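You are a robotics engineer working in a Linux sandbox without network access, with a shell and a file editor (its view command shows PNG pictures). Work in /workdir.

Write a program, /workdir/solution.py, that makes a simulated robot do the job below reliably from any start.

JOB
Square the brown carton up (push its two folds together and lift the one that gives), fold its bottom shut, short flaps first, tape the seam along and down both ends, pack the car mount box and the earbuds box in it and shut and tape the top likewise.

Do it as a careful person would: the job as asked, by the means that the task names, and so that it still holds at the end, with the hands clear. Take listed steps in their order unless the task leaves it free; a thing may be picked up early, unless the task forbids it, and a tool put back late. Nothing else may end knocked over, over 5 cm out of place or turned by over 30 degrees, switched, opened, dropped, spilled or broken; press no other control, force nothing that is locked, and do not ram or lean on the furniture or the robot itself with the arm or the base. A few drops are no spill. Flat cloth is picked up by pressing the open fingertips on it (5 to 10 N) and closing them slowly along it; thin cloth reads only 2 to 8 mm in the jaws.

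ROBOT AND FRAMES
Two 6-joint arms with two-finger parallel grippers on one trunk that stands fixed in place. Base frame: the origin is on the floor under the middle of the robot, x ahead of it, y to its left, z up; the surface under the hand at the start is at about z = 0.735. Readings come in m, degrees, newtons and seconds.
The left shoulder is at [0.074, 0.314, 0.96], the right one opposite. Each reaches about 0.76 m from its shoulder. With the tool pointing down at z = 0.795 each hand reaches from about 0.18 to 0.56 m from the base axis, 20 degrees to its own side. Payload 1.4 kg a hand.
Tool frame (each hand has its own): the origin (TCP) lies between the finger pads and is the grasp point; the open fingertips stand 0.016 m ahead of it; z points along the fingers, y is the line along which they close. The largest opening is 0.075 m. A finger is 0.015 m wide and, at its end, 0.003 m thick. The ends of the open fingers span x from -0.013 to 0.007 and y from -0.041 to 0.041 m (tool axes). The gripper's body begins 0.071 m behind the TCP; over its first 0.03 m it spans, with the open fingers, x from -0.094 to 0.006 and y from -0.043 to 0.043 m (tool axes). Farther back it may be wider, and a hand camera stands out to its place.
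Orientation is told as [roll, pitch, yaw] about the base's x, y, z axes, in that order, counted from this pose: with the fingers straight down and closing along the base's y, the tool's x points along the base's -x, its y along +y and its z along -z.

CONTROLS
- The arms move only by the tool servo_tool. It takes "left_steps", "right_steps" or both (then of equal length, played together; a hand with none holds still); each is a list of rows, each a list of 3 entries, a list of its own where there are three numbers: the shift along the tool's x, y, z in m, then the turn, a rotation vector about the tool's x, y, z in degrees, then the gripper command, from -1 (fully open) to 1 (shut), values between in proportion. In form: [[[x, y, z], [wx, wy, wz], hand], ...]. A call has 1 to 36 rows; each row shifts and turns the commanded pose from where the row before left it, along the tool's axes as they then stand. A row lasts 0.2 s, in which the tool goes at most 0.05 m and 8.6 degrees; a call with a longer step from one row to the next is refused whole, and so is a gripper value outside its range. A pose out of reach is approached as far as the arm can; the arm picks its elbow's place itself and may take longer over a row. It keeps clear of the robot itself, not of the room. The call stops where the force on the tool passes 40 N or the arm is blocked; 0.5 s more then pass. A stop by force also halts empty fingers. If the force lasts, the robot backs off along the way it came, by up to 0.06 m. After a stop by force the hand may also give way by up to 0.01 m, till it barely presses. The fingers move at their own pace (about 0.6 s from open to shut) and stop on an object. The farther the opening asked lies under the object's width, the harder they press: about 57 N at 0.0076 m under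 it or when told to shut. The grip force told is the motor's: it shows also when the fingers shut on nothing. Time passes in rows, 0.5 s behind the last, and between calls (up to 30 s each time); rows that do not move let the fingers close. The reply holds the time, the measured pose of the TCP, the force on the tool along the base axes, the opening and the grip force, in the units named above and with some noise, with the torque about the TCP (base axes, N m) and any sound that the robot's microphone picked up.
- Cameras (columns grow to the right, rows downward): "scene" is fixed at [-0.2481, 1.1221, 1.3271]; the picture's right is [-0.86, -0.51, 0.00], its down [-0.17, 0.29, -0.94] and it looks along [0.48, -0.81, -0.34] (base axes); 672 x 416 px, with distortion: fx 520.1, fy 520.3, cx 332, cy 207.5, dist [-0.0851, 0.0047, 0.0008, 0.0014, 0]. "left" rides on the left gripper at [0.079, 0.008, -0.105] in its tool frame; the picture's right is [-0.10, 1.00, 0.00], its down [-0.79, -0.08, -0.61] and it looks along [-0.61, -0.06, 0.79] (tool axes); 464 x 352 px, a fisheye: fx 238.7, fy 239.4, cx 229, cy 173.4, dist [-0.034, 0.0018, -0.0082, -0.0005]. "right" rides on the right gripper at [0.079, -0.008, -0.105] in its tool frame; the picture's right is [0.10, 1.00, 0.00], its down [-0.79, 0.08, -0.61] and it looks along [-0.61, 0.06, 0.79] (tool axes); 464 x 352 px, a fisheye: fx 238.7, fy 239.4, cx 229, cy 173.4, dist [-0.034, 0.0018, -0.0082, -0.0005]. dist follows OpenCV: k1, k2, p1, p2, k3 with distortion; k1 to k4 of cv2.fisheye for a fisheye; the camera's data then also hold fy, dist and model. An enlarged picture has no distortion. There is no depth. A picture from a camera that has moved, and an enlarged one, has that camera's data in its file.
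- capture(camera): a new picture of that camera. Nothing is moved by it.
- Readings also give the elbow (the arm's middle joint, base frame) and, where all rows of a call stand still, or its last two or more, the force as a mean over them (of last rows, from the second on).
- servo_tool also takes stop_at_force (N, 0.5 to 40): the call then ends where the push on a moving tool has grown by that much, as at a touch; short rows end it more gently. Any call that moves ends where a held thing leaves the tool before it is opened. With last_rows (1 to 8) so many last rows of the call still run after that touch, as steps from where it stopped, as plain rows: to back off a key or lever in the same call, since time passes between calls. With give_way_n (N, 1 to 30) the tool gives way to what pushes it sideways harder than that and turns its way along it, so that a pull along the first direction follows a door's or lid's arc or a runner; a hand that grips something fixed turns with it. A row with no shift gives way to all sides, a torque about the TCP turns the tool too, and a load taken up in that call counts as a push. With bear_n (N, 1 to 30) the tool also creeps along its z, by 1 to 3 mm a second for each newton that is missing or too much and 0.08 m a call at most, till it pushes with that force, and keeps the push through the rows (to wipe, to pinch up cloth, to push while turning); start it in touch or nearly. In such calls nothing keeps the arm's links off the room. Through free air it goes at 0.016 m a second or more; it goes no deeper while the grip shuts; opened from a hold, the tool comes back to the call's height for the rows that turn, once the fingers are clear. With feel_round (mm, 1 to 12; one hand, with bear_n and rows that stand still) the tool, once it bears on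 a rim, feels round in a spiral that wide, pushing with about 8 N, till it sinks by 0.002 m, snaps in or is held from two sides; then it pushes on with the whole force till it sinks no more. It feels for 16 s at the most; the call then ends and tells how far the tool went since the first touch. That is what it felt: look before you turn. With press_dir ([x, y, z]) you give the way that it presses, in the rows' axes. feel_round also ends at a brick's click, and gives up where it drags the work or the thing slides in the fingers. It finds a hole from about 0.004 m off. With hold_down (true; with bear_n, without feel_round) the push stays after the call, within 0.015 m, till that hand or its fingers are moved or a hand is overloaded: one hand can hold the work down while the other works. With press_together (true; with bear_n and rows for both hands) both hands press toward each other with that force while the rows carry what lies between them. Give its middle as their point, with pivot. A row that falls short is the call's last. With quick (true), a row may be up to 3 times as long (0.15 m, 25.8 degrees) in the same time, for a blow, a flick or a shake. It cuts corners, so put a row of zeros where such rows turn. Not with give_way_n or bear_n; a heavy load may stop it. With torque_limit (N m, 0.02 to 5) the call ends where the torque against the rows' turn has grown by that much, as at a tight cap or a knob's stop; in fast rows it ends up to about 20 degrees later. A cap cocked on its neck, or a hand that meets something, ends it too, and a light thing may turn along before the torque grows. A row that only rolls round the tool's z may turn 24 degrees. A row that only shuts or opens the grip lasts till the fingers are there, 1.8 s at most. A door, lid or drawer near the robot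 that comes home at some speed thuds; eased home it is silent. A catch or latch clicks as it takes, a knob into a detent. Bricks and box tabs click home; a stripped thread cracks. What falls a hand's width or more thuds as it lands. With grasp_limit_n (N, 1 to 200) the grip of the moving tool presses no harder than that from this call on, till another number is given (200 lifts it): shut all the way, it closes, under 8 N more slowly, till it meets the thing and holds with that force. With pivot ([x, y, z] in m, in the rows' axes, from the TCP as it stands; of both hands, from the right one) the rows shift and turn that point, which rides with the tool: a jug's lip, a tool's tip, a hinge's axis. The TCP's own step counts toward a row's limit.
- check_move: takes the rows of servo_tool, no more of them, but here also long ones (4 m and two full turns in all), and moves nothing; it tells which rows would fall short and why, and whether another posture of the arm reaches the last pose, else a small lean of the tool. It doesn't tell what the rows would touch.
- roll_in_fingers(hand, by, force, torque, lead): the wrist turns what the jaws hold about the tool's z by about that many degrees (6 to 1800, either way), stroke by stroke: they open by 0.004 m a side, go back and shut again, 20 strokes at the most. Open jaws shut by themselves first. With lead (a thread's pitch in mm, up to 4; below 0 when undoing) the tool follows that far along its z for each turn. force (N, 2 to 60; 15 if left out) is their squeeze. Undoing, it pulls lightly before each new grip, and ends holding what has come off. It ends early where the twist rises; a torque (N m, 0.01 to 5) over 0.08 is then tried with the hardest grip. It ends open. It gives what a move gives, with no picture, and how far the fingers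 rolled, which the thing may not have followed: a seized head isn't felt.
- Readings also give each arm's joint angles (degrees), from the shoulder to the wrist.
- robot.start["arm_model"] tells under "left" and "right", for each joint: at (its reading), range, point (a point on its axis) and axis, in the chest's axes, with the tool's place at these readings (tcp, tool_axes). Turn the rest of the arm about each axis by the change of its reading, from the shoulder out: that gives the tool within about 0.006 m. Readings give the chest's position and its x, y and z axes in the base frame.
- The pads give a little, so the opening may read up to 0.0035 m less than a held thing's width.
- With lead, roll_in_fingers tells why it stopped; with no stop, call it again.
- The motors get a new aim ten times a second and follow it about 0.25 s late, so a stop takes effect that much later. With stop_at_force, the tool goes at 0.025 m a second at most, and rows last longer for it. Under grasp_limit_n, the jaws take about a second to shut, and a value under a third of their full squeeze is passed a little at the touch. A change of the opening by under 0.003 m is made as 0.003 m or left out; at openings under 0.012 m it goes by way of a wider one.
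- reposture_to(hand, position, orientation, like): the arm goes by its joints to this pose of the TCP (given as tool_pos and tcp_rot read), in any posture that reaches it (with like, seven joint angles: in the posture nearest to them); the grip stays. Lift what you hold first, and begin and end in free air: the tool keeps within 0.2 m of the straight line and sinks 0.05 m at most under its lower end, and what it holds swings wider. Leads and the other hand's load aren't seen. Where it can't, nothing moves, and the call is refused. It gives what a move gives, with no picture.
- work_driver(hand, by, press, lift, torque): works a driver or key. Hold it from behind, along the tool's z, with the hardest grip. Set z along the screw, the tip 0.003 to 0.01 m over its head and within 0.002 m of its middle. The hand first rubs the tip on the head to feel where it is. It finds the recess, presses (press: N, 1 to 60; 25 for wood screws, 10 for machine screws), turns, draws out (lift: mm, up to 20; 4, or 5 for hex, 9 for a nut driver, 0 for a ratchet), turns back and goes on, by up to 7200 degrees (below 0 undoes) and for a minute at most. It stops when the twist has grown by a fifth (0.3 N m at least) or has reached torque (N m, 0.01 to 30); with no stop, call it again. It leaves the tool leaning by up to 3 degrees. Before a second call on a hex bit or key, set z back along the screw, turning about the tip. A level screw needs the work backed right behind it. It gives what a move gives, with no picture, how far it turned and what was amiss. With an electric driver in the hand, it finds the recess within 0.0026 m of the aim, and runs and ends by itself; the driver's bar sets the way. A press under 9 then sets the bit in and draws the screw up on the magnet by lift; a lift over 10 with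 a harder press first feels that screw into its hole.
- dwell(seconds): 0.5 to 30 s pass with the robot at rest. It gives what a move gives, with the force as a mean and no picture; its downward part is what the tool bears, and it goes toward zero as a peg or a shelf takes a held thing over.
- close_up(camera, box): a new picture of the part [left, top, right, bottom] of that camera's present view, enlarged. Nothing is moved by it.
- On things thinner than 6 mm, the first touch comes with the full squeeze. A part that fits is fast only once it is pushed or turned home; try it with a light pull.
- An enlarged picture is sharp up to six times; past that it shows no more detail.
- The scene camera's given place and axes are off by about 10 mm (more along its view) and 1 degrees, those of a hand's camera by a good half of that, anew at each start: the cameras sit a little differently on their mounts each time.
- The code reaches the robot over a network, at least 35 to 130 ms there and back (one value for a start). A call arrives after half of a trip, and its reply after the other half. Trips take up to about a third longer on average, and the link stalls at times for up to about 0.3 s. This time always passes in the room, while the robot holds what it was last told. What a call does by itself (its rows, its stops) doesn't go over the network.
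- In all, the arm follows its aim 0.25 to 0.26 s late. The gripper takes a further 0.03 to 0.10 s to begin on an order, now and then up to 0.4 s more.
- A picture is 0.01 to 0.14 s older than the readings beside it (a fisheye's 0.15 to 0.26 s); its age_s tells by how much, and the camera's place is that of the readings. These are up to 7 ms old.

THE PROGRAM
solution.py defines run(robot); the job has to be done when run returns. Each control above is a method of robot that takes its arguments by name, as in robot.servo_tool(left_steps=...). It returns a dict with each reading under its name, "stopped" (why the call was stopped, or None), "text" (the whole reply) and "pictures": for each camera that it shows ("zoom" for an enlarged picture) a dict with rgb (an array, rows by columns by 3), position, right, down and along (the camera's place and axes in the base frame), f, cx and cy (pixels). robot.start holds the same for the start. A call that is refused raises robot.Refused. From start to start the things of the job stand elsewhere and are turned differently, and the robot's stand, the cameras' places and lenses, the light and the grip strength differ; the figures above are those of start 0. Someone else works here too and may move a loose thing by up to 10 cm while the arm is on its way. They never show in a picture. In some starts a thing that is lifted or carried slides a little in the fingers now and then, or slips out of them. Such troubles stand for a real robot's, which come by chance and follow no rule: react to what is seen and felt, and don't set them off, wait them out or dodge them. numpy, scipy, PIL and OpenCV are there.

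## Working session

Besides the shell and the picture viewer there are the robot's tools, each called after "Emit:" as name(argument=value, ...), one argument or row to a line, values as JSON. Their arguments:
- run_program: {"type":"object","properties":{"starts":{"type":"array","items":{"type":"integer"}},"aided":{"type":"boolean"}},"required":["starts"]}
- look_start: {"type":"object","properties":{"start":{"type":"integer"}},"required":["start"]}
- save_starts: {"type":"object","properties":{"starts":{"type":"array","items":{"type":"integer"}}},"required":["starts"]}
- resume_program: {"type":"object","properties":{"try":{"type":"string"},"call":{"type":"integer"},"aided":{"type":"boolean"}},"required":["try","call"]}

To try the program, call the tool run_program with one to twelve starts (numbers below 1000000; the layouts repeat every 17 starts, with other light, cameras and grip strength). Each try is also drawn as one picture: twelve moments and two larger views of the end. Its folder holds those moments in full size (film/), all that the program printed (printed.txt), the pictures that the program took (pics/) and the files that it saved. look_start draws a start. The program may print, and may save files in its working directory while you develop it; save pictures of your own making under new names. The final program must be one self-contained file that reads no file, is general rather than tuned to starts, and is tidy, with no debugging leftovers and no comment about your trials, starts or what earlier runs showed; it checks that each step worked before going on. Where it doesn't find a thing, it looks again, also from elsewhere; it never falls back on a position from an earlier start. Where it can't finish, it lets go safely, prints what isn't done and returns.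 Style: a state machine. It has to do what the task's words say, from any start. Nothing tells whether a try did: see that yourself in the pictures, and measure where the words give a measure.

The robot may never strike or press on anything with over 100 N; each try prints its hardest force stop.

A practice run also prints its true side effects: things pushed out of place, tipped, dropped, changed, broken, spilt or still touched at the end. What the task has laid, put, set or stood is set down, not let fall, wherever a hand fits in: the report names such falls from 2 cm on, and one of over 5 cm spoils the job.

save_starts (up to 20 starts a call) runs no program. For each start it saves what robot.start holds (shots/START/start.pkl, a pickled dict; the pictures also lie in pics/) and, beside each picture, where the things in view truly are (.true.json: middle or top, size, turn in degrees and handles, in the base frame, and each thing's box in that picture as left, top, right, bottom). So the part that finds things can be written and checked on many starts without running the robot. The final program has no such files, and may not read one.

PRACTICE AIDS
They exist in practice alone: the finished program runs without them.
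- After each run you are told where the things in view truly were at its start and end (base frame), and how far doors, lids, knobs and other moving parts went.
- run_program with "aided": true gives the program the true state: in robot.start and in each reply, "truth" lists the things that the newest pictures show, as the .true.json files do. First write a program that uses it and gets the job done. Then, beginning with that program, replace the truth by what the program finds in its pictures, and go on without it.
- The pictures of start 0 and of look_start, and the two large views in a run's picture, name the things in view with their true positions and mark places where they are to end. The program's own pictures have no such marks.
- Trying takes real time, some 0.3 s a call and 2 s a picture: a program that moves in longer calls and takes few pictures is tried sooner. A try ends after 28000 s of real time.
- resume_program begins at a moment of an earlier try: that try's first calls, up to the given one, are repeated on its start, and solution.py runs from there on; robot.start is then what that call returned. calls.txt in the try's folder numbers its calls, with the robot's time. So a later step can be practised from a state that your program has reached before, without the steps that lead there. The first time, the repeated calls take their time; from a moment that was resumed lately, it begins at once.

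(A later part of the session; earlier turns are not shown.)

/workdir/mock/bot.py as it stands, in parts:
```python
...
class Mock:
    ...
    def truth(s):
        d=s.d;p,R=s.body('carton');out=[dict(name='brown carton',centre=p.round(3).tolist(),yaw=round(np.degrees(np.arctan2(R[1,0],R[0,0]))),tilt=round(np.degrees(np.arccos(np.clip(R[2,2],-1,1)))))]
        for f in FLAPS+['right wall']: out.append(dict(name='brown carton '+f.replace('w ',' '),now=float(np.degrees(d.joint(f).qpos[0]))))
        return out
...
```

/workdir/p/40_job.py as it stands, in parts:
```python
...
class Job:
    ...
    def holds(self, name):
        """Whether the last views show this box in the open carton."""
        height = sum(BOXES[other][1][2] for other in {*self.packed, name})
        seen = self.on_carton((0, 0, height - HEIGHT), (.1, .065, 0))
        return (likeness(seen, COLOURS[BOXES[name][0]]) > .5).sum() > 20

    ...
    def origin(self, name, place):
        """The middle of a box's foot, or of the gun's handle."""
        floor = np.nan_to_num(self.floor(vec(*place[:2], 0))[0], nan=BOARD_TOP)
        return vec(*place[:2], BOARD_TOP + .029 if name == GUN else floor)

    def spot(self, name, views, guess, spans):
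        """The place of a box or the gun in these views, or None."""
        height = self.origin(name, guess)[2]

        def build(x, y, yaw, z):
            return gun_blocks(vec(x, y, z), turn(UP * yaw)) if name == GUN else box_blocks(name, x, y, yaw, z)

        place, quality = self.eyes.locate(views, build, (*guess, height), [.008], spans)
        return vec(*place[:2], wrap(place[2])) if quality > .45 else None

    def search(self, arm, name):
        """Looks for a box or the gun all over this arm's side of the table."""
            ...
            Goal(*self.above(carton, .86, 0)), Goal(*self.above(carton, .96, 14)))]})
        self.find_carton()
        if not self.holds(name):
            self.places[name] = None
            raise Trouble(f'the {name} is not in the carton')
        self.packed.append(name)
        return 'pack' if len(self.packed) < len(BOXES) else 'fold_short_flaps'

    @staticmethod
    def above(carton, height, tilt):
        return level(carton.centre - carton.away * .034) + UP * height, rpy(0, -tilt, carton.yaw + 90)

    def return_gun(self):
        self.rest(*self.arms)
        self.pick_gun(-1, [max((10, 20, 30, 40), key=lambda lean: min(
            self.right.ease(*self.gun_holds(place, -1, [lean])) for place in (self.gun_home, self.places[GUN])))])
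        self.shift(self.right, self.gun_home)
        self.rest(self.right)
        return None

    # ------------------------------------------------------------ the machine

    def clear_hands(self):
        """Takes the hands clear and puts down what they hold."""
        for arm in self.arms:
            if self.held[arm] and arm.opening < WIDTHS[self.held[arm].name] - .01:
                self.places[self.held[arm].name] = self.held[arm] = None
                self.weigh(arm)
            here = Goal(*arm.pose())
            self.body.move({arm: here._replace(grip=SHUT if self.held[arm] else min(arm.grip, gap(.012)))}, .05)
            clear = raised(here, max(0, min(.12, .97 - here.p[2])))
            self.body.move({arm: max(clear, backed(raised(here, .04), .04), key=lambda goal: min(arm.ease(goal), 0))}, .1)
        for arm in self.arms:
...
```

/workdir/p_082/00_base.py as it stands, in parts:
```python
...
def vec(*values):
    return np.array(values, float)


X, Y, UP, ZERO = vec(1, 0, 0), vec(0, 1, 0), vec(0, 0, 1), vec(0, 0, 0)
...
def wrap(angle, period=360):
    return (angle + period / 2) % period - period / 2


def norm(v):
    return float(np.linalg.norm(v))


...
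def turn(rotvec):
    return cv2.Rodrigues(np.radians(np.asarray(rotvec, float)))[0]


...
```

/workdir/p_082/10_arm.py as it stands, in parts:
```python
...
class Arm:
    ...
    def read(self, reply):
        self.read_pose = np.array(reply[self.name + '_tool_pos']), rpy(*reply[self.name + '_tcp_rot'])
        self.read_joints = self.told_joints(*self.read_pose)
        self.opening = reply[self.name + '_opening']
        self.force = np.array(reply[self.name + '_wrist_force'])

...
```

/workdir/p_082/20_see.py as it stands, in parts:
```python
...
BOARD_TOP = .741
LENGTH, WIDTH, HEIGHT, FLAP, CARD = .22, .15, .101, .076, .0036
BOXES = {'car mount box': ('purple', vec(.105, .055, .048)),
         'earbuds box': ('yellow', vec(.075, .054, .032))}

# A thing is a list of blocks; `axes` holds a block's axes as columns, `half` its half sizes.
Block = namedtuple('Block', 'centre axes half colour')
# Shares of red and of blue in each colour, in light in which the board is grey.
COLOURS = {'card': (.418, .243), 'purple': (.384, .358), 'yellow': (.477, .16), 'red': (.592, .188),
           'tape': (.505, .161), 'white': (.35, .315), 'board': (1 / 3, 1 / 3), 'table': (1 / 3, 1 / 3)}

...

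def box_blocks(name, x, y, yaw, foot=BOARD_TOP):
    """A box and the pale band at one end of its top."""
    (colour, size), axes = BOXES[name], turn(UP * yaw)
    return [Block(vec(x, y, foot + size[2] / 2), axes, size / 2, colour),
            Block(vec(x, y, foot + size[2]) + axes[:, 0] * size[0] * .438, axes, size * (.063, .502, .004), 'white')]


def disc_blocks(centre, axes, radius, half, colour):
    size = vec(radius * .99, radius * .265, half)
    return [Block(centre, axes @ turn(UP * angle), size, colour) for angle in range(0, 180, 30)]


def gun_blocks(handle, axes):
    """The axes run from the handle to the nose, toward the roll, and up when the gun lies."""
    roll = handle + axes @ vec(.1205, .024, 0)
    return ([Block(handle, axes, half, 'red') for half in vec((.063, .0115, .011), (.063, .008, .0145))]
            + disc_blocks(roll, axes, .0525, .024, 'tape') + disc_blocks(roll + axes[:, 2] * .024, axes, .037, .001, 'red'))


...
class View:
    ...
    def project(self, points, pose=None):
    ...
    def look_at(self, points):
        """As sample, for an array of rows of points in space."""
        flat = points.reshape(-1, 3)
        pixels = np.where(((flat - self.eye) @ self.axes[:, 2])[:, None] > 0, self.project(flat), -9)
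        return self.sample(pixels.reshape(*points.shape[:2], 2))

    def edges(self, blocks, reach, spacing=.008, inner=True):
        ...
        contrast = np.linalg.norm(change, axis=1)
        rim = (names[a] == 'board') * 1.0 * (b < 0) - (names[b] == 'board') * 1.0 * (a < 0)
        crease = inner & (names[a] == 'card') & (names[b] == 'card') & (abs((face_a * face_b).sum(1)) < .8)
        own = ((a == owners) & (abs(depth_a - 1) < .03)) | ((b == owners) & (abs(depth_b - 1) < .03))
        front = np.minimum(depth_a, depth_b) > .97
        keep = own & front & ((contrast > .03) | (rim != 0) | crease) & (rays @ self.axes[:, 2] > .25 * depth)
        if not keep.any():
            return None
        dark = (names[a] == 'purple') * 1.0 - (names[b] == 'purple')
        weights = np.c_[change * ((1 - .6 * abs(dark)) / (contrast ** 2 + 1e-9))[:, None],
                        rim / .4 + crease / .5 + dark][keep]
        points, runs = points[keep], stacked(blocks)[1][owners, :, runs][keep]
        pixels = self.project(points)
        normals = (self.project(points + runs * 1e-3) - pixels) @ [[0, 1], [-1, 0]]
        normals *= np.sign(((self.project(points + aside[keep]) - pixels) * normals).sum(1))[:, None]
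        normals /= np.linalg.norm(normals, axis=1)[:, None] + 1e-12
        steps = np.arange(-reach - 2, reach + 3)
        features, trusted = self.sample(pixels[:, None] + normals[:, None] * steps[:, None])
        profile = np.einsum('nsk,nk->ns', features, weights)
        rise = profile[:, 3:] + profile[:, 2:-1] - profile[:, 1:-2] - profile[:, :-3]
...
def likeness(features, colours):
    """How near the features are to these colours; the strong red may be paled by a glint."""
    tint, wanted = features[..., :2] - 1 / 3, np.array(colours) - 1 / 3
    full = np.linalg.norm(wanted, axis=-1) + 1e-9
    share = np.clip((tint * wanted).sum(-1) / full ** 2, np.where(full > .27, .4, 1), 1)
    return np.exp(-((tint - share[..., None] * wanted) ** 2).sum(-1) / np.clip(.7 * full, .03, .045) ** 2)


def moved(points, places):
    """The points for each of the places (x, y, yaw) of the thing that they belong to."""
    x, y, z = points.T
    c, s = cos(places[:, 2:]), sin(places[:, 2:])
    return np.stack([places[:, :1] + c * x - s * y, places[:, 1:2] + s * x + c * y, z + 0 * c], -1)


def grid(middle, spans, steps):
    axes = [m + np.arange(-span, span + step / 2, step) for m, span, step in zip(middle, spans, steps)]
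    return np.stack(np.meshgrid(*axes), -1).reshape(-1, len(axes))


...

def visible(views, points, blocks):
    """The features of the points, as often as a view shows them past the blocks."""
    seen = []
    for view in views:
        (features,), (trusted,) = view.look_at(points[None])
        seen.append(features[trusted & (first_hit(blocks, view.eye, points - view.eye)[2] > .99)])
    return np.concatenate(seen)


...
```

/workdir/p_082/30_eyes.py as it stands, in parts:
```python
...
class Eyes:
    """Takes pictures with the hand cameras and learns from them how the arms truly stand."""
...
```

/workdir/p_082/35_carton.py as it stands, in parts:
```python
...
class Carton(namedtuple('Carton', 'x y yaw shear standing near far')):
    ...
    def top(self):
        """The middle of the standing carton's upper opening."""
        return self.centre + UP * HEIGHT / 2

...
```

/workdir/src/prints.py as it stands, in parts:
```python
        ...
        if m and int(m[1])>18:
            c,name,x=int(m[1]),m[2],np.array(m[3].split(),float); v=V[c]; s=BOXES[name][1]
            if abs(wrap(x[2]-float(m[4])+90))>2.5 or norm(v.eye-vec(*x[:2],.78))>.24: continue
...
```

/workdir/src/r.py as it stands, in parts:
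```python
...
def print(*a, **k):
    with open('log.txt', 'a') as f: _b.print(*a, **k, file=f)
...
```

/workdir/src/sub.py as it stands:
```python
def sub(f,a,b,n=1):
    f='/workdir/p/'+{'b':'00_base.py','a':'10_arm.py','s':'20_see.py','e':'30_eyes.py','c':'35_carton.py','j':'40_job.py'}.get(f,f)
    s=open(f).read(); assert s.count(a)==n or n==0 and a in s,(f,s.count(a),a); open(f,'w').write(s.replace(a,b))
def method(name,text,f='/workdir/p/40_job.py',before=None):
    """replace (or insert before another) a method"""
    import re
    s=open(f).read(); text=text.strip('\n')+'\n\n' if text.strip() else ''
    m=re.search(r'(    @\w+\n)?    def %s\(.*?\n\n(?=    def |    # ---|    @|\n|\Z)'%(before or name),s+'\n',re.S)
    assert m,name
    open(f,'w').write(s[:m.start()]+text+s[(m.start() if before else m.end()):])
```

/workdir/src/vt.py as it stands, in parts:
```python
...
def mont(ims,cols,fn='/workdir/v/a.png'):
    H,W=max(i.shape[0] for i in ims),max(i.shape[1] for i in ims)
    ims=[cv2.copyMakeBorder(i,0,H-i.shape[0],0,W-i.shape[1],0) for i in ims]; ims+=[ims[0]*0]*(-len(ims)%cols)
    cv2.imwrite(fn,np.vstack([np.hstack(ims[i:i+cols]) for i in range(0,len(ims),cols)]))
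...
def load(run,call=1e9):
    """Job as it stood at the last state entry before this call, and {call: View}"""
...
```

```bash
cd /workdir && cat src/spots2.py src/vt.py src/sub.py p/dev.py src/r.py mk.sh
```

```text
# regression of Job.spot on all single views with truth in the given runs; prints only the bad ones
exec(open('/workdir/src/vt.py').read())
import re
from multiprocessing import Pool
def one(run):
    rng=np.random.default_rng(0); out=[]
    job,V=load(run); log=open(glob.glob(f'/workdir/runs/{run}*')[0]+'/log.txt').read(); offs={}
    for m in re.finditer(r'spot #(\d+) (tape gun|car mount box|earbuds box)',log):
        c,name=int(m[1]),m[2]; v=V[c]
        if name==GUN and not os.environ.get('GUN'): continue
        vs=[V[k] for k in sorted(V) if k<=18 and V[k].arm is (job.right if name==GUN else job.left)] if c<=18 else [v]
        T=next((t for w in vs for k,t in w.truth.items() if name in k),None)
        if not T: continue
        t=vec(*(T['handles'][0] if name==GUN else T['centre'])[:2],T['yaw']-90*(name!=GUN))
        guess,spans=(t+rng.uniform(-1,1,3)*(.06,.06,25),(.12,.12,40)) if c>18 else ((.38,-.56,10),(.2,.27,60)) if name==GUN else ((.42,.17,0),(.25,.3,175))
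        q=[0,0]
        def L(*a):
            r=Eyes.locate(*a); q[:]=r[1],r[0][3]-a[2][3]; return r
        job.eyes.locate=L; t0=time.time()
        p=job.spot(name,vs,guess,spans)
        out.append((run,c,name,q[0],q[1],None if p is None else np.r_[(p-t)[:2]*1000,wrap(p[2]-t[2])],time.time()-t0))
    return out
R=sum(Pool(2).map(one,[os.path.basename(d) for r in sys.argv[1:] for d in sorted(glob.glob('/workdir/runs/'+r))]),[])
for run in sorted({r[0] for r in R}):
  for name in (*BOXES,GUN):
    S=[r for r in R if r[0]==run and r[2]==name]
    if not S: continue
    E=np.array([r[5] for r in S if r[5] is not None]); med=np.median(E,0)
    bad=[(r[1],round(r[3],2),None if r[5] is None else (r[5]-med).round().astype(int).tolist()) for r in S if r[5] is None or (abs(r[5]-med)>(5,5,4)).any() or r[3]<.55]
    print(run,name[:3],len(S),'med',med.round(),'qmin %.2f'%min(r[3] for r in S),'t %.1f'%max(r[6] for r in S),bad or '')
import glob,json,pickle,base64,sys,time
for f in sorted(glob.glob('/workdir/p/[0-9]*.py')): exec(open(f).read())
np.set_printoptions(precision=3,suppress=True,linewidth=220)
def draw(v,blocks,sc=2,reach=3,rows=None):
    im=cv2.resize(np.ascontiguousarray(v.lens['rgb'][...,::-1]),None,fx=sc,fy=sc,interpolation=cv2.INTER_CUBIC)
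    h=cv2.resize(v.hidden,None,fx=sc,fy=sc,interpolation=0)>0; im[h]=im[h]//2+np.uint8([60,0,0])
    e=v.edges(blocks,reach)
    if e:
        P=v.project(placed(blocks,e.owners,e.places))
        for p,s,d in zip(P,e.strength,e.shift): cv2.circle(im,tuple(np.int32(((p+.5)*sc-.5)*4)),3 if sc<2 else 5,(0,255,0) if s>.3 and abs(d)<1 else (0,255,255) if s>.3 else (0,0,255),-1,shift=2)
    return im[:int(rows*sc)] if rows else im
def mont(ims,cols,fn='/workdir/v/a.png'):
    H,W=max(i.shape[0] for i in ims),max(i.shape[1] for i in ims)
    ims=[cv2.copyMakeBorder(i,0,H-i.shape[0],0,W-i.shape[1],0) for i in ims]; ims+=[ims[0]*0]*(-len(ims)%cols)
    cv2.imwrite(fn,np.vstack([np.hstack(ims[i:i+cols]) for i in range(0,len(ims),cols)]))
def things(L): return {t['name'].replace('brown carton ',''):t for t in L}
import types,os
exec(open('/workdir/p/dev.py').read())
def load(run,call=1e9):
    """Job as it stood at the last state entry before this call, and {call: View}"""
    d=glob.glob(f'/workdir/runs/{run}*')[0]; L=pickle.load(open(d+'/states.pkl','rb')); S=[s for s in L if s['call']<=call and s['call']>0]; S=S[-1] if S else L[0]
    st=pickle.load(open('/workdir/shots/0/start.pkl','rb')); job=Job(types.SimpleNamespace(start=st)); load_job(job,S['job']); V={}
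    for s in pickle.load(open(d+'/shots.pkl','rb')):
        v=View({**s['lens'],'rgb':cv2.imdecode(s['png'],1)}); v.arm=getattr(job,s['arm']); v.joints={getattr(job,k):q for k,q in s['joints'].items()}; v.openings={getattr(job,k):q for k,q in s['openings'].items()}
        v.truth=things(s['truth'] or []); v.call=s['call']; V[s['call']]=job.eyes.place(v)
    return job,V
def sub(f,a,b,n=1):
    f='/workdir/p/'+{'b':'00_base.py','a':'10_arm.py','s':'20_see.py','e':'30_eyes.py','c':'35_carton.py','j':'40_job.py'}.get(f,f)
    s=open(f).read(); assert s.count(a)==n or n==0 and a in s,(f,s.count(a),a); open(f,'w').write(s.replace(a,b))
def method(name,text,f='/workdir/p/40_job.py',before=None):
    """replace (or insert before another) a method"""
    import re
    s=open(f).read(); text=text.strip('\n')+'\n\n' if text.strip() else ''
    m=re.search(r'(    @\w+\n)?    def %s\(.*?\n\n(?=    def |    # ---|    @|\n|\Z)'%(before or name),s+'\n',re.S)
    assert m,name
    open(f,'w').write(s[:m.start()]+text+s[(m.start() if before else m.end()):])


# ---------------------------------------------------------------- DEV ONLY
import pickle, base64, time as _time
np.set_printoptions(precision=3, suppress=True, linewidth=220)
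TRUTH = {}
def to_rpy(R): return Rotation.from_matrix(R @ TOOL_DOWN).as_euler('xyz', degrees=True)
_note = Body.note
def _dev_note(self, reply):
    _note(self, reply); self.last = reply
    if 'truth' in reply:
        self.fresh = {t['name'].replace('brown carton ', ''): t for t in reply['truth'] or []}; TRUTH.update(self.fresh)
    if reply.get('heard'): print('HEARD', self.time, reply['heard'])
    if reply.get('stopped'): print('STOPPED', self.time, reply['stopped'])
    odd = [l for l in reply['text'].split('\n') if l and not l.startswith(('left_', 'right_', 'time_s', 'chest', 'heard', 'left joints allow', 'right joints allow', 'truth', 'stops so far', 'stopped'))]
    if odd and 'pictures' not in reply or odd and not reply['pictures']: print('TEXT', self.time, odd)
    return reply
Body.note = _dev_note
_joints = Arm.joints
_warned = set()
def _dev_joints(self, goal):
    q, m = self.ik(goal.p - goal.R @ goal.at, goal.R)
    key = (self.name, *np.round(goal.p / .04))
    if m < 2 and key not in _warned: _warned.add(key); print('!! reach', self.name, goal.p, to_rpy(goal.R).round(), q.round(), round(m, 1))
    return _joints(self, goal)
Arm.joints = _dev_joints
def _plain(v):
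    if isinstance(v, Arm): return ('@arm', v.name)
    if isinstance(v, (Carton, Held)): return ('@' + type(v).__name__, [_plain(x) for x in v])
    if isinstance(v, dict): return ('@dict', [(_plain(k), _plain(x)) for k, x in v.items()])
    if type(v) in (list, tuple): return type(v)(_plain(x) for x in v)
    return v
def _rich(v, job):
    if type(v) is tuple and len(v) == 2 and isinstance(v[0], str) and v[0][:1] == '@':
        if v[0] == '@arm': return getattr(job, v[1])
        if v[0] == '@dict': return {_rich(k, job): _rich(x, job) for k, x in v[1]}
        return globals()[v[0][1:]](*[_rich(x, job) for x in v[1]])
    if type(v) in (list, tuple): return type(v)(_rich(x, job) for x in v)
    return v
def _parts(job): return dict(job=job, eyes=job.eyes, left=job.left, right=job.right)
def dump_job(job):
    skip = ('body', 'eyes', 'left', 'right', 'arms', 'views')
    return {n: _plain({k: v for k, v in o.__dict__.items() if k not in skip and not callable(v)}) for n, o in _parts(job).items()}
def load_job(job, D):
    for n, o in _parts(job).items(): o.__dict__.update(_rich(D[n], job))
def cap(b, c='scene'): return b.note(b.robot.capture(camera=c))['pictures'][c]
def pin_project(cam, P):
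    P = np.atleast_2d(P) - cam['position']
    x, y, z = P @ cam['right'], P @ cam['down'], P @ cam['along']
    d = cam.get('dist'); fy = cam.get('fy', cam['f'])
    if d is None: a, b = x/z, y/z
    elif cam['model'] == 'fisheye':
        r = np.hypot(x, y) + 1e-12; t = np.arctan2(r, z); t2 = t*t
        k = t*(1+t2*(d[0]+t2*(d[1]+t2*(d[2]+t2*d[3]))))/r; a, b = x*k, y*k
    else:
        x, y = x/z, y/z; r2 = x*x+y*y; k = 1+r2*(d[0]+r2*(d[1]+r2*d[4]))
        a = x*k+2*d[2]*x*y+d[3]*(r2+2*x*x); b = y*k+d[2]*(r2+2*y*y)+2*d[3]*x*y
    return np.stack([cam['cx']+cam['f']*a, cam['cy']+fy*b], -1)
def zoom_at(b, cam, P, half=60):
    c = cap(b, cam); u, v = pin_project(c, P)[0]; H, W = c['rgb'].shape[:2]
    u = np.clip(u, half, W-half); v = np.clip(v, half, H-half)
    return b.note(b.robot.close_up(camera=cam, box=[int(x) for x in (u-half, v-half, u+half, v+half)]))
def true_carton(b):
    """centre, axes (x left->right, y toward top, z front->back), wall angle, flaps"""
    if type(b.robot).__name__ == 'Mock':
        p, R = b.robot.body('carton'); a = b.robot.d.joint('right wall').qpos[0]
        return p + R @ vec(0.075*np.cos(a), 0, 0.075*np.sin(a)), R, np.degrees(a), {}
    if 'brown carton' not in b.fresh or sum('wall' in k or 'flap' in k for k in b.fresh) < 3: cap(b)
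    T = b.fresh
    if 'brown carton' not in T: return None
    a = next((T[k]['now'] if k != 'back wall' else 180-T[k]['now'] for k in ('right wall','left wall','back wall') if k in T), 90)
    d = 0.0765*vec(cos(a), 0, sin(a))
    mid = {'front': -d, 'back': d, 'left': vec(-.112,0,0), 'right': vec(.112,0,0)}
    M, P = [mid['front']], [T['brown carton']['centre']]
    for w, c in mid.items():
        if w+' wall' in T: M.append(c); P.append(T[w+' wall']['centre'])
        for e, sg in (('top', 1), ('bottom', -1)):
            if f'{w} {e} flap' in T: M.append(c + vec(0, sg*(.051 if w in ('front','back') else .047), 0)); P.append(T[f'{w} {e} flap']['pivot'])
    M, P = np.array(M), np.array(P)
    R = Rotation.align_vectors(P-P.mean(0), M-M.mean(0))[0].as_matrix()
    ab = lambda n: ''.join(w[0] for w in n.split()[:2]) if not n.startswith('back') else 'k'+n.split()[1][0]
    return P.mean(0) - R @ M.mean(0), R, a, {ab(n): round(t['now']) for n, t in sorted(T.items()) if 'flap' in n and abs(t['now']) > .9}
def st(b, tag=''):
    c, R, a, f = true_carton(b)
    print(tag, 't=%.0f' % b.time, 'c', c, 'x', R[:,0].round(2), 'top', R[:,1].round(2), 'wall %.0f' % a, f)
    return c, R, a
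def show(b, tag, *arms):
    for a in arms or b.arms:
        p, R = a.pose(); p1, R1 = a.fk(a.q)
        print(tag, 't=%.1f' % b.time, a.name[0], 'tip', p, 'rpy', to_rpy(R).round(), 'err', ((p - p1 - R1 @ TIP)*1000).round(), 'F', a.force, 'o', a.opening, 'q', a.read_joints.round())


# ---- dev runner
import builtins as _b
def print(*a, **k):
    with open('log.txt', 'a') as f: _b.print(*a, **k, file=f)
CALLS = [0]
_note2 = Body.note
def _count(self, reply):
    CALLS[0] += 1
    return _note2(self, reply)
Body.note = _count
AIDED = [False]
SHOTS = []
_take = Eyes.take
def _dev_take(self, arm):
    v = _take(self, arm)
    SHOTS.append(dict(call=CALLS[0], lens={k: x for k, x in v.lens.items() if k != 'rgb'}, png=cv2.imencode('.png', v.lens['rgb'])[1], arm=arm.name,
                      joints={a.name: q for a, q in v.joints.items()}, openings={a.name: o for a, o in v.openings.items()}, truth=self.body.last.get('truth')))
    v.call = CALLS[0]
    return v
Eyes.take = _dev_take
def fmt(c): return '(%.3f %.3f yaw %.0f sh %.0f %s %s)' % (*c[:4], 'UP' if c.standing else 'ly', c.near)
def truth_line(b):
    if not AIDED[0]: return ''
    try: c, R, a, f = true_carton(b)
    except Exception: return 'no truth'
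    return 'TRUE %s yaw %.0f top %s wall %.0f %s' % (c, atan2(R[1, 0], R[0, 0]), R[:, 1].round(2), a, f)
_match = Job.match
def _dev_match(self, stances, spans):
    t = _time.process_time(); q, c = _match(self, stances, spans)
    print('  see #%d q=%.2f' % (self.views[-1].call, q), fmt(c), '%.1fs' % (_time.process_time() - t), truth_line(self.body))
    return q, c
Job.match = _dev_match
_spot = Job.spot
def _dev_spot(self, name, views, guess, spans):
    p = _spot(self, name, views, guess, spans); T = TRUTH.get(name) or next((t for k, t in TRUTH.items() if 'gun' in k and name == GUN), None)
    print('  spot #%d' % views[-1].call, name, p, T and (T.get('handles') and T['handles'][0] or T['centre'], T.get('yaw')))
    return p
Job.spot = _dev_spot
def run(robot):
    s0 = robot.start; AIDED[0] = 'truth' in s0
    found = [s for s in STATES if abs(s['time'] - s0['time_s']) < 1.5 and np.allclose(s['left'], s0['left_tool_pos'], atol=.004)] if s0['time_s'] > 0 else []
    if found:
        S = found[-1]; job = Job.__new__(Job); job.body = Body(robot); job.eyes = Eyes.__new__(Eyes); job.eyes.body = job.body
        job.left, job.right = job.arms = job.body.arms; load_job(job, S['job']); job.body.note(s0); state = S['state']; CALLS[0] = S['call']; TRUTH.update(S.get('truth', {}))
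        for k, v in globals().get('DEFAULTS', {}).items(): job.__dict__.setdefault(k, v)
    else:
        assert s0['time_s'] == 0
        job, state = Job(robot), 'survey'; job.body.note(s0); CALLS[0] = 0
    b, saved, counts = job.body, [], {}
    def entered(name):
        saved.append(dict(time=b.time, left=b.last['left_tool_pos'] if 'left_tool_pos' in b.last else b.left.read_pose[0], call=CALLS[0], state=name, job=dump_job(job), truth=dict(TRUTH)))
        pickle.dump(saved, open('states.pkl', 'wb')); pickle.dump(SHOTS, open('shots.pkl', 'wb'))
        print('== %s t=%.0f call %d' % (name, b.time, CALLS[0]))
    class Enough(BaseException): pass
    def wrapped(name):
        f = getattr(job, name)
        def g():
            entered(name); counts[name] = counts.get(name, 0) + 1
            if (name, counts[name]) == STOP or isinstance(STOP, str) and name in STOP.split('+'): raise Enough
            try: return f()
            except Trouble as t:
                print('TROUBLE t=%.0f call %d' % (b.time, CALLS[0]), t)
                if HALT: raise Enough
                raise
        return g
    if 'experiment' in globals(): 
        try: experiment(job)
        finally: entered(state)
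        return
    for name in STATE_NAMES: setattr(job, name, wrapped(name))
    try: job.run(state); entered('end')
    except Enough: pass
    finally: pickle.dump(SHOTS, open('shots.pkl', 'wb'))
STATE_NAMES = [n for n in 'survey make_room place_flat square ease_creases tip_up fold_short_flaps fold_long_flaps turn_gun tape spin turn_over pack return_gun'.split() + globals().get('MORE_STATES', []) if hasattr(Job, n)]
import sys as _sys
_play = Body.play
def _dev_play(self, plans, **o):
    f = _sys._getframe(1)
    while f.f_code.co_name in ('move', 'fly', 'grip', 'settle', 'insist', 'play', '_dev_move'): f = f.f_back
    try: return _play(self, plans, **o)
    finally:
        with open('trace.txt', 'a') as out:
            for a, plan in plans.items():
                at = getattr(a, 'dev_at', TIP); p, R = a.pose(at); p1, R1 = a.fk(plan[-1][0])
                _b.print('#%d t=%.0f %s:%d %s n=%d' % (CALLS[0], self.time, f.f_code.co_name, f.f_lineno, a.name[0], len(plan)), 'p', p, 'rpy', to_rpy(R).round(), 'err', ((p - p1 - R1 @ at) * 1000).round(),
                         'rot', rotvec(R @ R1.T).round(), 'F', a.force.round(), 'o %.3f' % a.opening, 'L%d/%d' % (norm(a.command[0] - a.read_pose[0]) * 1000, norm(rotvec(a.command[1] @ a.read_pose[1].T))), file=out)
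Body.play = _dev_play
_move = Body.move
def _dev_move(self, routes, *a, **k):
    for arm, r in routes.items(): arm.dev_at = (r if isinstance(r, Goal) else r[-1]).at
    return _move(self, routes, *a, **k)
Body.move = _dev_move
_load_job = load_job
def load_job(job, D):
    _load_job(job, D)
    if job.board is not None: job.right.wall = job.board[1] - .6
#!/bin/bash
# [HALT=0] [X=src/eN.py] mk.sh STOP [run prefix:call ...]   (STOP: state name, "name,2" or none)
cd /workdir; cat p/[0-9]*.py p/dev.py > solution.py
python3 - "$@" >> solution.py <<'P'
import sys,glob,pickle,base64,os,zlib
st=sys.argv[1]; print('STOP =',repr((st.split(',')[0],int(st.split(',')[1])) if ',' in st else st)); print('HALT =',os.environ.get('HALT','1'))
L=[]
for a in sys.argv[2:]:
    r,c=a.split(':'); S=[s for f in glob.glob(f'/workdir/runs/{r}*/states.pkl') for s in pickle.load(open(f,'rb')) if s['call']==int(c)]
    assert S,a; L+=S[-1:]; print(a,S[-1]['state'],S[-1]['time'],file=sys.stderr)
print('import zlib; STATES = pickle.loads(zlib.decompress(base64.b64decode(%r)))'%base64.b64encode(zlib.compress(pickle.dumps(L))))
P
cat $X src/r.py >> solution.py; python3 -m py_compile solution.py
```

```bash
cd /workdir && cp -r p p_089 && cat > /tmp/e1.py <<'E'
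exec(open('/workdir/src/sub.py').read())
sub('s','''BOXES = {'car mount box': ('purple', vec(.105, .055, .048)),
         'earbuds box': ('yellow', vec(.075, .054, .032))}
''','''
# A box's print is given from one long side to the middle, in cells of 4 mm, from dark (0) to light (9).
Box = namedtuple('Box', 'size weight colour print')
BOXES = {'car mount box': Box(vec(.105, .055, .048), 1.5, (.394, .364),
                              ('1110000000000111242123979', '1221000000000000243123747', '1441000165000000153113758',
                               '2431024587443010043113879', '1341048888886161032112646', '1441048888887671262112868')),
         'earbuds box': Box(vec(.075, .054, .032), .6, (.475, .16),
                            ('777777777777677999', '777777777777567888', '756763477777567888',
                             '756730067777557899', '756740012367667878', '756776666677557888'))}
''')
sub('s','''COLOURS = {'card': (.418, .243), 'purple': (.384, .358), 'yellow': (.477, .16), 'red': (.592, .188),
           'tape': (.505, .161), 'white': (.35, .315), 'board': (1 / 3, 1 / 3), 'table': (1 / 3, 1 / 3)}''',
'''COLOURS = {'card': (.418, .243), 'red': (.592, .188), 'tape': (.505, .161),
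           'board': (1 / 3, 1 / 3), 'table': (1 / 3, 1 / 3)}''')
sub('s','''def box_blocks(name, x, y, yaw, foot=BOARD_TOP):
    """A box and the pale band at one end of its top."""
    (colour, size), axes = BOXES[name], turn(UP * yaw)
    return [Block(vec(x, y, foot + size[2] / 2), axes, size / 2, colour),
            Block(vec(x, y, foot + size[2]) + axes[:, 0] * size[0] * .438, axes, size * (.063, .502, .004), 'white')]
''','''def print_cells(box):
    """Points on a box's top, counted from the middle of its foot, and how light they are printed."""
    light = vec(*(list(map(int, row)) for row in box.print + box.print[::-1]))
    return grid(UP * box.size[2], np.r_[light.shape[::-1], 1] * .002 - .002, [.004] * 3), light.ravel()
''')
sub('s','''        dark = (names[a] == 'purple') * 1.0 - (names[b] == 'purple')
        weights = np.c_[change * ((1 - .6 * abs(dark)) / (contrast ** 2 + 1e-9))[:, None],
                        rim / .4 + crease / .5 + dark][keep]
''','''        weights = np.c_[change / (contrast ** 2 + 1e-9)[:, None], rim / .4 + crease / .5][keep]
''')
sub('s','''def visible(views, points, blocks):''','''def printed(view, box, points, light):
    """How well the view shows the box's colour, and this pattern of light, at each row of points."""
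    features, trusted = view.look_at(points)

    def mean(values):
        return (values * trusted).sum(1, keepdims=True) / (trusted.sum(1, keepdims=True) + 1e-6)

    seen, wanted = features[..., 2] - mean(features[..., 2]), light - mean(light)
    match = mean(seen * wanted) / np.sqrt((mean(seen ** 2) + .002) * (mean(wanted ** 2) + .5))
    tint = mean(likeness(features, box.colour))
    return (match * np.minimum(1, tint / .35))[:, 0] * np.minimum(1, trusted.mean(1) / .7)


def find_print(view, box, places, origin=ZERO, plane=np.eye(3), axes=np.eye(3)):
    """The place (x, y, yaw), at or near one of those given, where the view shows a box best, and how
    well. The box moves in the plane of the first two axes of `plane`; at place zero its foot is at
    `origin` and it has these axes."""
    cells, light = print_cells(box)
    cells = cells @ axes.T @ plane

    def scores(places, every=1):
        return np.concatenate([printed(view, box, origin + moved(cells[::every], some) @ plane.T, light[::every])
                               for some in np.array_split(places, len(places) // 2000 + 1)])

    found = []
    for place in places[np.argsort(-scores(places, 2))[:3]]:
        for step in vec((.002, .002, 3), (.0007, .0007, 1)):
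            near = grid(place, step * 2, step)
            score = scores(near)
            place = near[score.argmax()]
        found.append((place, score.max()))
    return max(found, key=lambda match: match[1])


def visible(views, points, blocks):''')
sub('e','''    @staticmethod
    def locate(''','''    @staticmethod
    def locate_box(views, box, foot, guess, spans):
        """Finds an upright box with its foot at this height. Gives its place and how well it shows."""
        spots = grid((*guess[:2], foot + box.size[2]), (*spans[:2], 0), (.006, .006, 1))
        patches = spots[:, None] + grid(ZERO, (.02, .02, 0), (.01, .01, 1))
        found = [(guess, 0)]
        for view in views:
            features, trusted = view.look_at(patches)
            tint = (likeness(features, box.colour) * trusted).sum(1) / (trusted.sum(1) + 2)
            likely = [spots[k, :2] for k in np.argsort(-tint)[:400] if tint[k] > .25]
            if likely:
                places = vec(*((*spot, yaw) for spot in likely for yaw in range(-180, 180, 12)))
                found.append(find_print(view, box, places, UP * foot))
        return max(found, key=lambda match: match[1])

    @staticmethod
    def locate(''')
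method('spot','''
    def spot(self, name, views, guess, spans):
        """The place of a box or the gun in these views, or None."""
        height = self.origin(name, guess)[2]
        if name in BOXES:
            place, quality = self.eyes.locate_box(views, BOXES[name], height, guess, spans)
        else:
            place, quality = self.eyes.locate(views, lambda x, y, yaw, z: gun_blocks(vec(x, y, z), turn(UP * yaw)),
                                              (*guess, height), [.008], spans)
        return vec(*place[:2], wrap(place[2])) if quality > .45 else None
''')
sub('j','BOXES[other][1][2]','BOXES[other].size[2]',0)
sub('j','BOXES[name][1]','BOXES[name].size',0)
sub('j','COLOURS[BOXES[name][0]]','BOXES[name].colour')
E
python3 /tmp/e1.py && python3 - <<'E'
s=open('/workdir/src/spots2.py').read()
s=s.replace("        job.eyes.locate=L;","""        def LB(*a):
            r=Eyes.locate_box(*a); q[0]=r[1]; return r
        job.eyes.locate_box=LB; job.eyes.locate=L;""").replace("or r[3]<.55]","or r[3]<.65]")
open('/workdir/src/spots2.py','w').write(s)
E
nproc; time python3 src/spots2.py '082_start*'
```

```text
2
082_start0 car 5 med [ 8. -3.  0.] qmin 0.82 t 3.2 
082_start0 ear 14 med [ 7. -5.  0.] qmin 0.18 t 1.5 [(293, np.float64(0.28), None), (297, np.float64(0.18), None), (301, np.float64(0.26), None), (309, np.float64(0.62), [5, -6, 1]), (313, np.float64(0.65), [4, -4, 2]), (317, np.float64(0.66), [4, -5, 1])]
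082_start1 car 3 med [-13.  -4.   0.] qmin 0.90 t 6.0 
082_start1 ear 3 med [-17.  -3.   1.] qmin 0.84 t 0.9 
082_start10 car 3 med [-8. -0. -1.] qmin 0.55 t 1.7 [(22, np.float64(0.55), [-1, 0, 0])]
082_start10 ear 3 med [-6.  0. -1.] qmin 0.82 t 2.2 
082_start12 car 3 med [-6.  1.  0.] qmin 0.66 t 2.2 [(17, np.float64(0.9), [-7, -3, -1])]
082_start12 ear 3 med [-10.   1.   1.] qmin 0.80 t 0.7 
082_start13 car 3 med [-11.  -2.   1.] qmin 0.84 t 4.2 
082_start13 ear 3 med [-11.   5.   0.] qmin 0.85 t 2.6 [(17, np.float64(0.85), [-6, 0, 0])]
082_start14 car 5 med [ 6. -2. -1.] qmin 0.79 t 1.1 
082_start14 ear 5 med [12. -4.  0.] qmin 0.80 t 2.9 
082_start16 car 7 med [ 5. -5.  0.] qmin 0.58 t 3.1 [(22, np.float64(0.58), [0, 2, 1]), (26, np.float64(0.58), [-1, 0, 1])]
082_start16 ear 28 med [ 2. -4.  0.] qmin 0.38 t 1.7 [(82, np.float64(0.79), [-22, 41, 0]), (102, np.float64(0.39), None), (108, np.float64(0.43), None), (110, np.float64(0.84), [-5, 3, -2]), (114, np.float64(0.38), None), (116, np.float64(0.84), [-5, 3, -1])]
082_start2 car 8 med [-10.   3.   0.] qmin 0.59 t 3.6 [(25, np.float64(0.6), [2, 0, -1]), (29, np.float64(0.59), [1, 0, -1]), (33, np.float64(0.61), [-23, 2, -119])]
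082_start2 ear 3 med [-10.   6.   1.] qmin 0.84 t 1.0 
082_start4 car 5 med [-4.  3.  0.] qmin 0.81 t 3.9 [(379, np.float64(0.82), [0, -6, 0]), (381, np.float64(0.86), [-1, -6, 0])]
082_start4 ear 9 med [-1.  1.  0.] qmin 0.83 t 0.8 [(38, np.float64(0.86), [12, 20, -2])]
082_start5 car 5 med [-12.   3.   0.] qmin 0.72 t 2.3 
082_start5 ear 5 med [-11.   1.   1.] qmin 0.73 t 1.0 
082_start7 car 5 med [-13.   2.   1.] qmin 0.75 t 1.2 
082_start7 ear 3 med [-13.   4.   0.] qmin 0.87 t 0.3 
082_start8 car 3 med [ 1. -8.  0.] qmin 0.67 t 1.3 
082_start8 ear 3 med [ 0. -8.  0.] qmin 0.57 t 0.4 [(38, np.float64(0.57), [-50, 14, 88])]
real	0m54.303s
user	1m43.684s
sys	0m2.367s
```

```bash
cd /workdir && cat > src/spv.py <<'E'
exec(open('/workdir/src/vt.py').read())
ims=[]
for a in sys.argv[1:]:
    run,c,n=a.split(':'); job,V=load(run); v=V[int(c)]; name=[k for k in BOXES if k.startswith(n)][0]; box=BOXES[name]
    T=next((t for k,t in v.truth.items() if name in k),None); t=vec(*T['centre'][:2],T['yaw']-90)
    p,q=Eyes.locate_box([v],box,job.origin(name,t)[2],t,(.12,.12))
    im=cv2.resize(np.ascontiguousarray(v.lens['rgb'][...,::-1]),None,fx=1,fy=1); h=v.hidden>0; im[h]=im[h]//2+np.uint8([60,0,0])
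    for pl,col in ((t,(0,255,0)),(p,(0,0,255))):
        C=vec((-1,-1,1),(1,-1,1),(1,1,1),(-1,1,1))*box.size*(.5,.5,1)+UP*job.origin(name,t)[2]
        cv2.polylines(im,[np.int32(v.project(moved(C,pl[None])[0]))],True,col,1)
    cv2.putText(im,'%s %.2f'%(a[4:],q),(5,20),0,.6,(255,255,255),2); ims.append(im[:300]); print(a,T['centre'],T.get('size'),p,q)
mont(ims,3)
E
python3 src/spv.py 082_start0:293:ear 082_start0:309:ear 082_start16:102:ear 082_start16:22:car 082_start2:33:car 082_start8:38:ear 082_start10:22:car 082_start2:25:car 082_start16:108:ear
```

```text
082_start0:293:ear [0.555, 0.281, 0.757] [0.054, 0.075, 0.032] [  0.565   0.277 -92.   ] 0.21621946720206248
082_start0:309:ear [0.555, 0.281, 0.757] [0.054, 0.075, 0.032] [ 0.566  0.27  85.   ] 0.6168430968018598
082_start16:102:ear [0.513, 0.156, 0.757] [0.054, 0.075, 0.032] [ 0.49   0.177 57.   ] 0.3505551739259715
082_start16:22:car [0.293, 0.186, 0.765] [0.055, 0.105, 0.048] [  0.298   0.183 -85.   ] 0.5785170597296275
082_start2:33:car [0.344, 0.224, 0.765] [0.055, 0.105, 0.048] [  0.335   0.226 -39.   ] 0.6760235166700851
082_start8:38:ear [0.594, 0.204, 0.757] [0.054, 0.075, 0.032] [  0.595   0.193 -17.   ] 0.6951245434059555
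082_start10:22:car [0.289, 0.134, 0.765] [0.055, 0.105, 0.048] [  0.286   0.147 120.   ] 0.47193442550937165
082_start2:25:car [0.344, 0.224, 0.765] [0.055, 0.105, 0.048] [  0.336   0.227 -39.   ] 0.6013699731640694
082_start16:108:ear [0.513, 0.156, 0.757] [0.054, 0.075, 0.032] [ 0.485  0.178 60.   ] 0.42311918168239265
```

View /workdir/v/a.png

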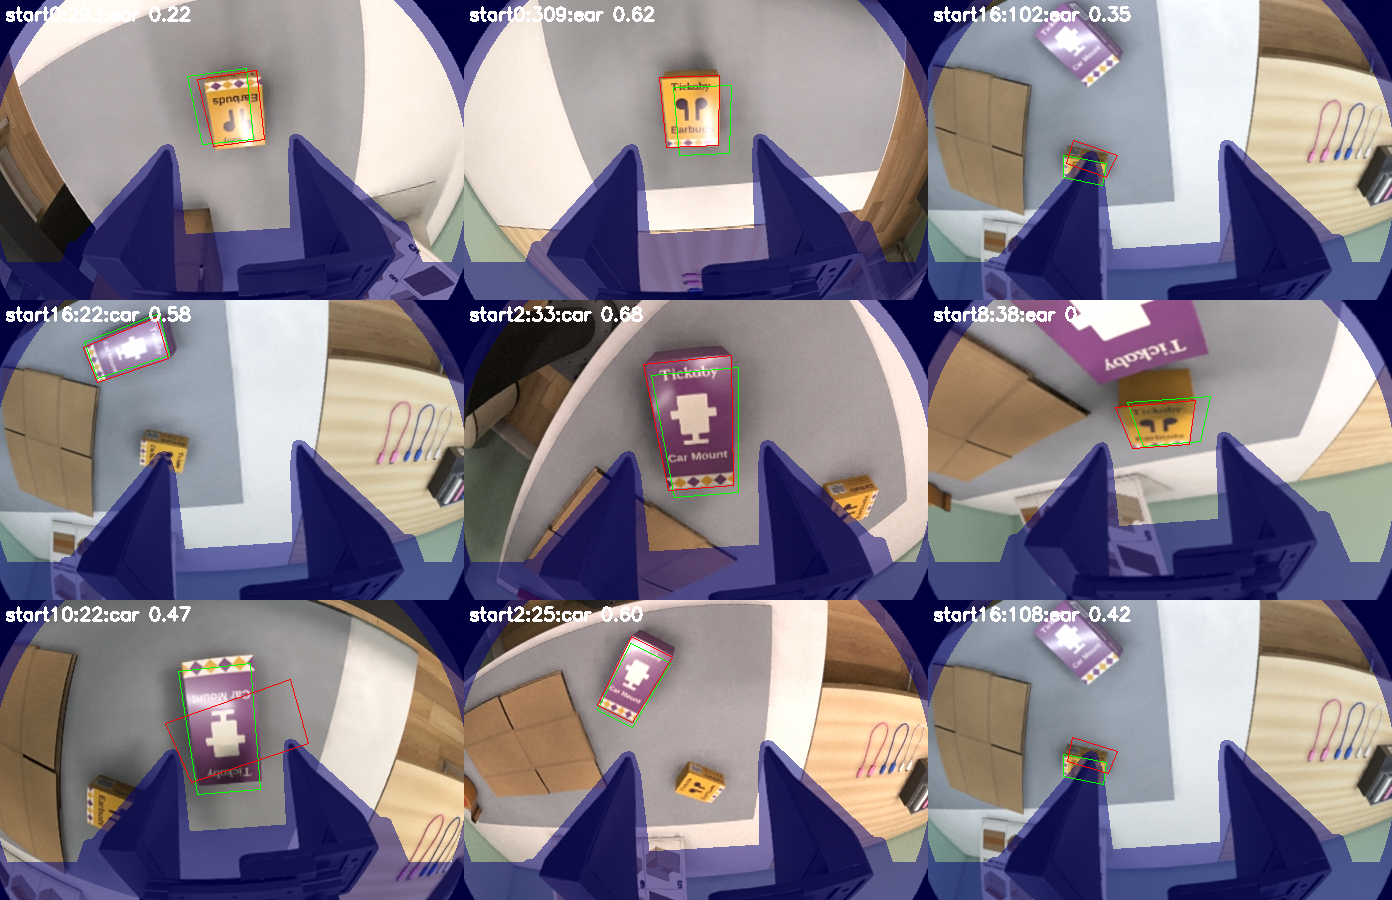

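```bash
cd /workdir && cat > /tmp/e2.py <<'E'
exec(open('/workdir/src/sub.py').read())
s=open('/workdir/p/20_see.py').read()
a=s.index('def printed('); b=s.index('def visible(')
s=s[:a]+'''def find_print(view, box, places, origin=ZERO, plane=np.eye(3), axes=np.eye(3)):
    """The place (x, y, yaw), at or near one of those given, where the view shows a box's print best,
    and how well. The box moves in the plane of the first two axes of `plane`; at place zero its foot
    is at `origin` and it has these axes."""
    light = vec(*(list(map(int, row)) for row in box.print + box.print[::-1]))
    cells = grid(UP * box.size[2], np.r_[light.shape[::-1], 1] * .002 - .002, [.004] * 3)
    x, y, _ = cells.T
    glare = np.linalg.qr(np.c_[x, y, x * y, x * x, y * y, 0 * x + 1])[0]

    def scores(places, blur=0):
        features, trusted = view.look_at(origin + moved(cells @ axes.T @ plane, places) @ plane.T)

        def mean(values):
            return (values * trusted).sum(1, keepdims=True) / (trusted.sum(1, keepdims=True) + 1e-6)

        def detail(values):
            values = (values - mean(values)) * trusted
            return values - values @ glare @ glare.T

        seen, wanted = detail(features[..., 2]), detail(ndimage.gaussian_filter(light, blur).ravel())
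        match = mean(seen * wanted) / np.sqrt((mean(seen ** 2) + .002) * (mean(wanted ** 2) + .3))
        tint = mean(likeness(features, box.colour))
        return (match * np.minimum(1, tint / .15))[:, 0] * np.minimum(1, trusted.mean(1) / .7)

    rough, found = np.concatenate([scores(some, .8) for some in np.array_split(places, len(places) // 500 + 1)]), []
    for _ in range(5):
        place = places[rough.argmax()]
        rough[(abs(places - place) < (.013, .013, 25)).all(1)] = -1
        for step in vec((.002, .002, 3), (.001, .001, 1.5), (.0005, .0005, .7)):
            near = grid(place, step * 2, step)
            score = scores(near)
            place = near[score.argmax()]
        found.append((place, score.max()))
    return max(found, key=lambda match: match[1])


'''+s[b:]
a=s.index('def print_cells('); b=s.index('def disc_blocks(')
s=s[:a]+s[b:]
open('/workdir/p/20_see.py','w').write(s)
sub('e','if tint[k] > .25]','if tint[k] > .12]')
E
python3 /tmp/e2.py; time python3 src/spots2.py '082_start*'
```

```text
082_start0 car 5 med [ 8. -3.  0.] qmin 0.86 t 5.7 
082_start0 ear 14 med [ 7. -5. -0.] qmin 0.35 t 2.4 [(293, np.float64(0.35), None), (297, np.float64(0.35), None), (301, np.float64(0.35), None)]
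082_start1 car 3 med [-13.  -2.   0.] qmin 0.91 t 8.0 
082_start1 ear 3 med [-17.  -3.  -0.] qmin 0.81 t 2.4 
082_start10 car 3 med [-8.  3. -0.] qmin 0.77 t 5.4 
082_start10 ear 3 med [-6.  0.  0.] qmin 0.85 t 3.5 
082_start12 car 3 med [-7.  1.  0.] qmin 0.59 t 7.3 [(20, np.float64(0.59), [-16, 17, -118])]
082_start12 ear 3 med [-9. -1.  0.] qmin 0.81 t 1.6 
082_start13 car 3 med [-11.  -2.   1.] qmin 0.90 t 8.7 
082_start13 ear 3 med [-11.   5.  -0.] qmin 0.81 t 3.6 [(17, np.float64(0.81), [-6, 0, 1])]
082_start14 car 5 med [ 8. -2. -1.] qmin 0.86 t 5.5 
082_start14 ear 5 med [11. -4.  0.] qmin 0.84 t 1.9 
082_start16 car 7 med [ 5. -4.  0.] qmin 0.72 t 3.2 
082_start16 ear 28 med [ 2. -4.  0.] qmin 0.42 t 2.6 [(82, np.float64(0.81), [-22, 41, 0]), (102, np.float64(0.43), None), (108, np.float64(0.42), None), (110, np.float64(0.84), [-5, 2, -1]), (114, np.float64(0.45), None)]
082_start2 car 8 med [-9.  3.  0.] qmin 0.86 t 3.5 
082_start2 ear 3 med [-10.   7.   0.] qmin 0.83 t 2.3 
082_start4 car 5 med [-4.  3.  0.] qmin 0.85 t 11.0 [(379, np.float64(0.85), [0, -5, 0]), (381, np.float64(0.88), [-2, -6, 0])]
082_start4 ear 9 med [-1.  2.  0.] qmin 0.84 t 1.1 [(38, np.float64(0.84), [12, 19, -2])]
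082_start5 car 5 med [-15.  -0.   0.] qmin 0.60 t 10.5 [(20, np.float64(0.6), [-4, -3, 62]), (22, np.float64(0.64), [0, 2, 21])]
082_start5 ear 5 med [-11.   1.   1.] qmin 0.82 t 2.8 
082_start7 car 5 med [-13.   2.   1.] qmin 0.87 t 6.7 
082_start7 ear 3 med [-12.   4.   0.] qmin 0.87 t 1.0 [(17, np.float64(0.88), [0, -6, -1])]
082_start8 car 3 med [ 1. -8. -1.] qmin 0.91 t 10.9 
082_start8 ear 3 med [  2. -10.  -1.] qmin 0.83 t 1.0 
real	1m58.432s
user	3m53.988s
sys	0m1.006s
```

```bash
cd /workdir && cat > /tmp/d.py <<'E'
exec(open('/workdir/src/vt.py').read())
for a in '082_start12:20:car 082_start5:20:car 082_start5:22:car 082_start0:293:ear 082_start0:309:ear'.split():
    run,c,n=a.split(':'); job,V=load(run); v=V[int(c)]; name=[k for k in BOXES if k.startswith(n)][0]; box=BOXES[name]
    T=next((t for k,t in v.truth.items() if name in k),None); t=vec(*T['centre'][:2],T['yaw']-90)
    foot=job.origin(name,t)[2]
    p,q=find_print(v,box,grid(t,(.021,.021,6),(.003,.003,3)),UP*foot)
    spots = grid((*t[:2], foot + box.size[2]), (.12,.12, 0), (.006, .006, 1))
    f,tr=v.look_at(spots[:, None] + grid(ZERO, (.02, .02, 0), (.01, .01, 1)))
    tint = (likeness(f, box.colour) * tr).sum(1) / (tr.sum(1) + 2); k=np.linalg.norm(spots[:,:2]-p[:2],axis=1).argmin()
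    f,tr=v.look_at(moved(grid(UP*(foot+box.size[2]),box.size*(.45,.45,0),[.004]*3),p[None]))
    print(a,p-t,q,'tint',tint[k],'rank',(tint>tint[k]).sum(),'n',(tint>.12).sum(),np.percentile(f[0,:,:2],[10,50,90],axis=0).T,likeness(f,box.colour).mean())
E
python3 /tmp/d.py
```

```text
082_start12:20:car [-0.006  0.002  0.   ] 0.6791567414473743 tint 0.5610361940109926 rank 2 n 375 [[0.35  0.366 0.398]
 [0.309 0.342 0.372]] 0.5193509967706724
082_start5:20:car [-0.01   0.008  0.   ] 0.7830928742376086 tint 0.41403220403653335 rank 38 n 410 [[0.352 0.37  0.385]
 [0.311 0.342 0.361]] 0.5385909117271785
082_start5:22:car [-0.012  0.006 -0.7  ] 0.8720618523171324 tint 0.5705294739032551 rank 8 n 408 [[0.356 0.382 0.395]
 [0.307 0.353 0.368]] 0.6591447112366637
082_start0:293:ear [0.006 0.021 3.7  ] 0.3691059988080162 tint 0.19513074289260615 rank 19 n 65 [[0.337 0.386 0.48 ]
 [0.161 0.274 0.333]] 0.16044218185757575
082_start0:309:ear [ 0.011 -0.01  -0.7  ] 0.740609541065643 tint 0.31865209334970795 rank 29 n 127 [[0.342 0.421 0.475]
 [0.164 0.231 0.329]] 0.31463339504627164
```

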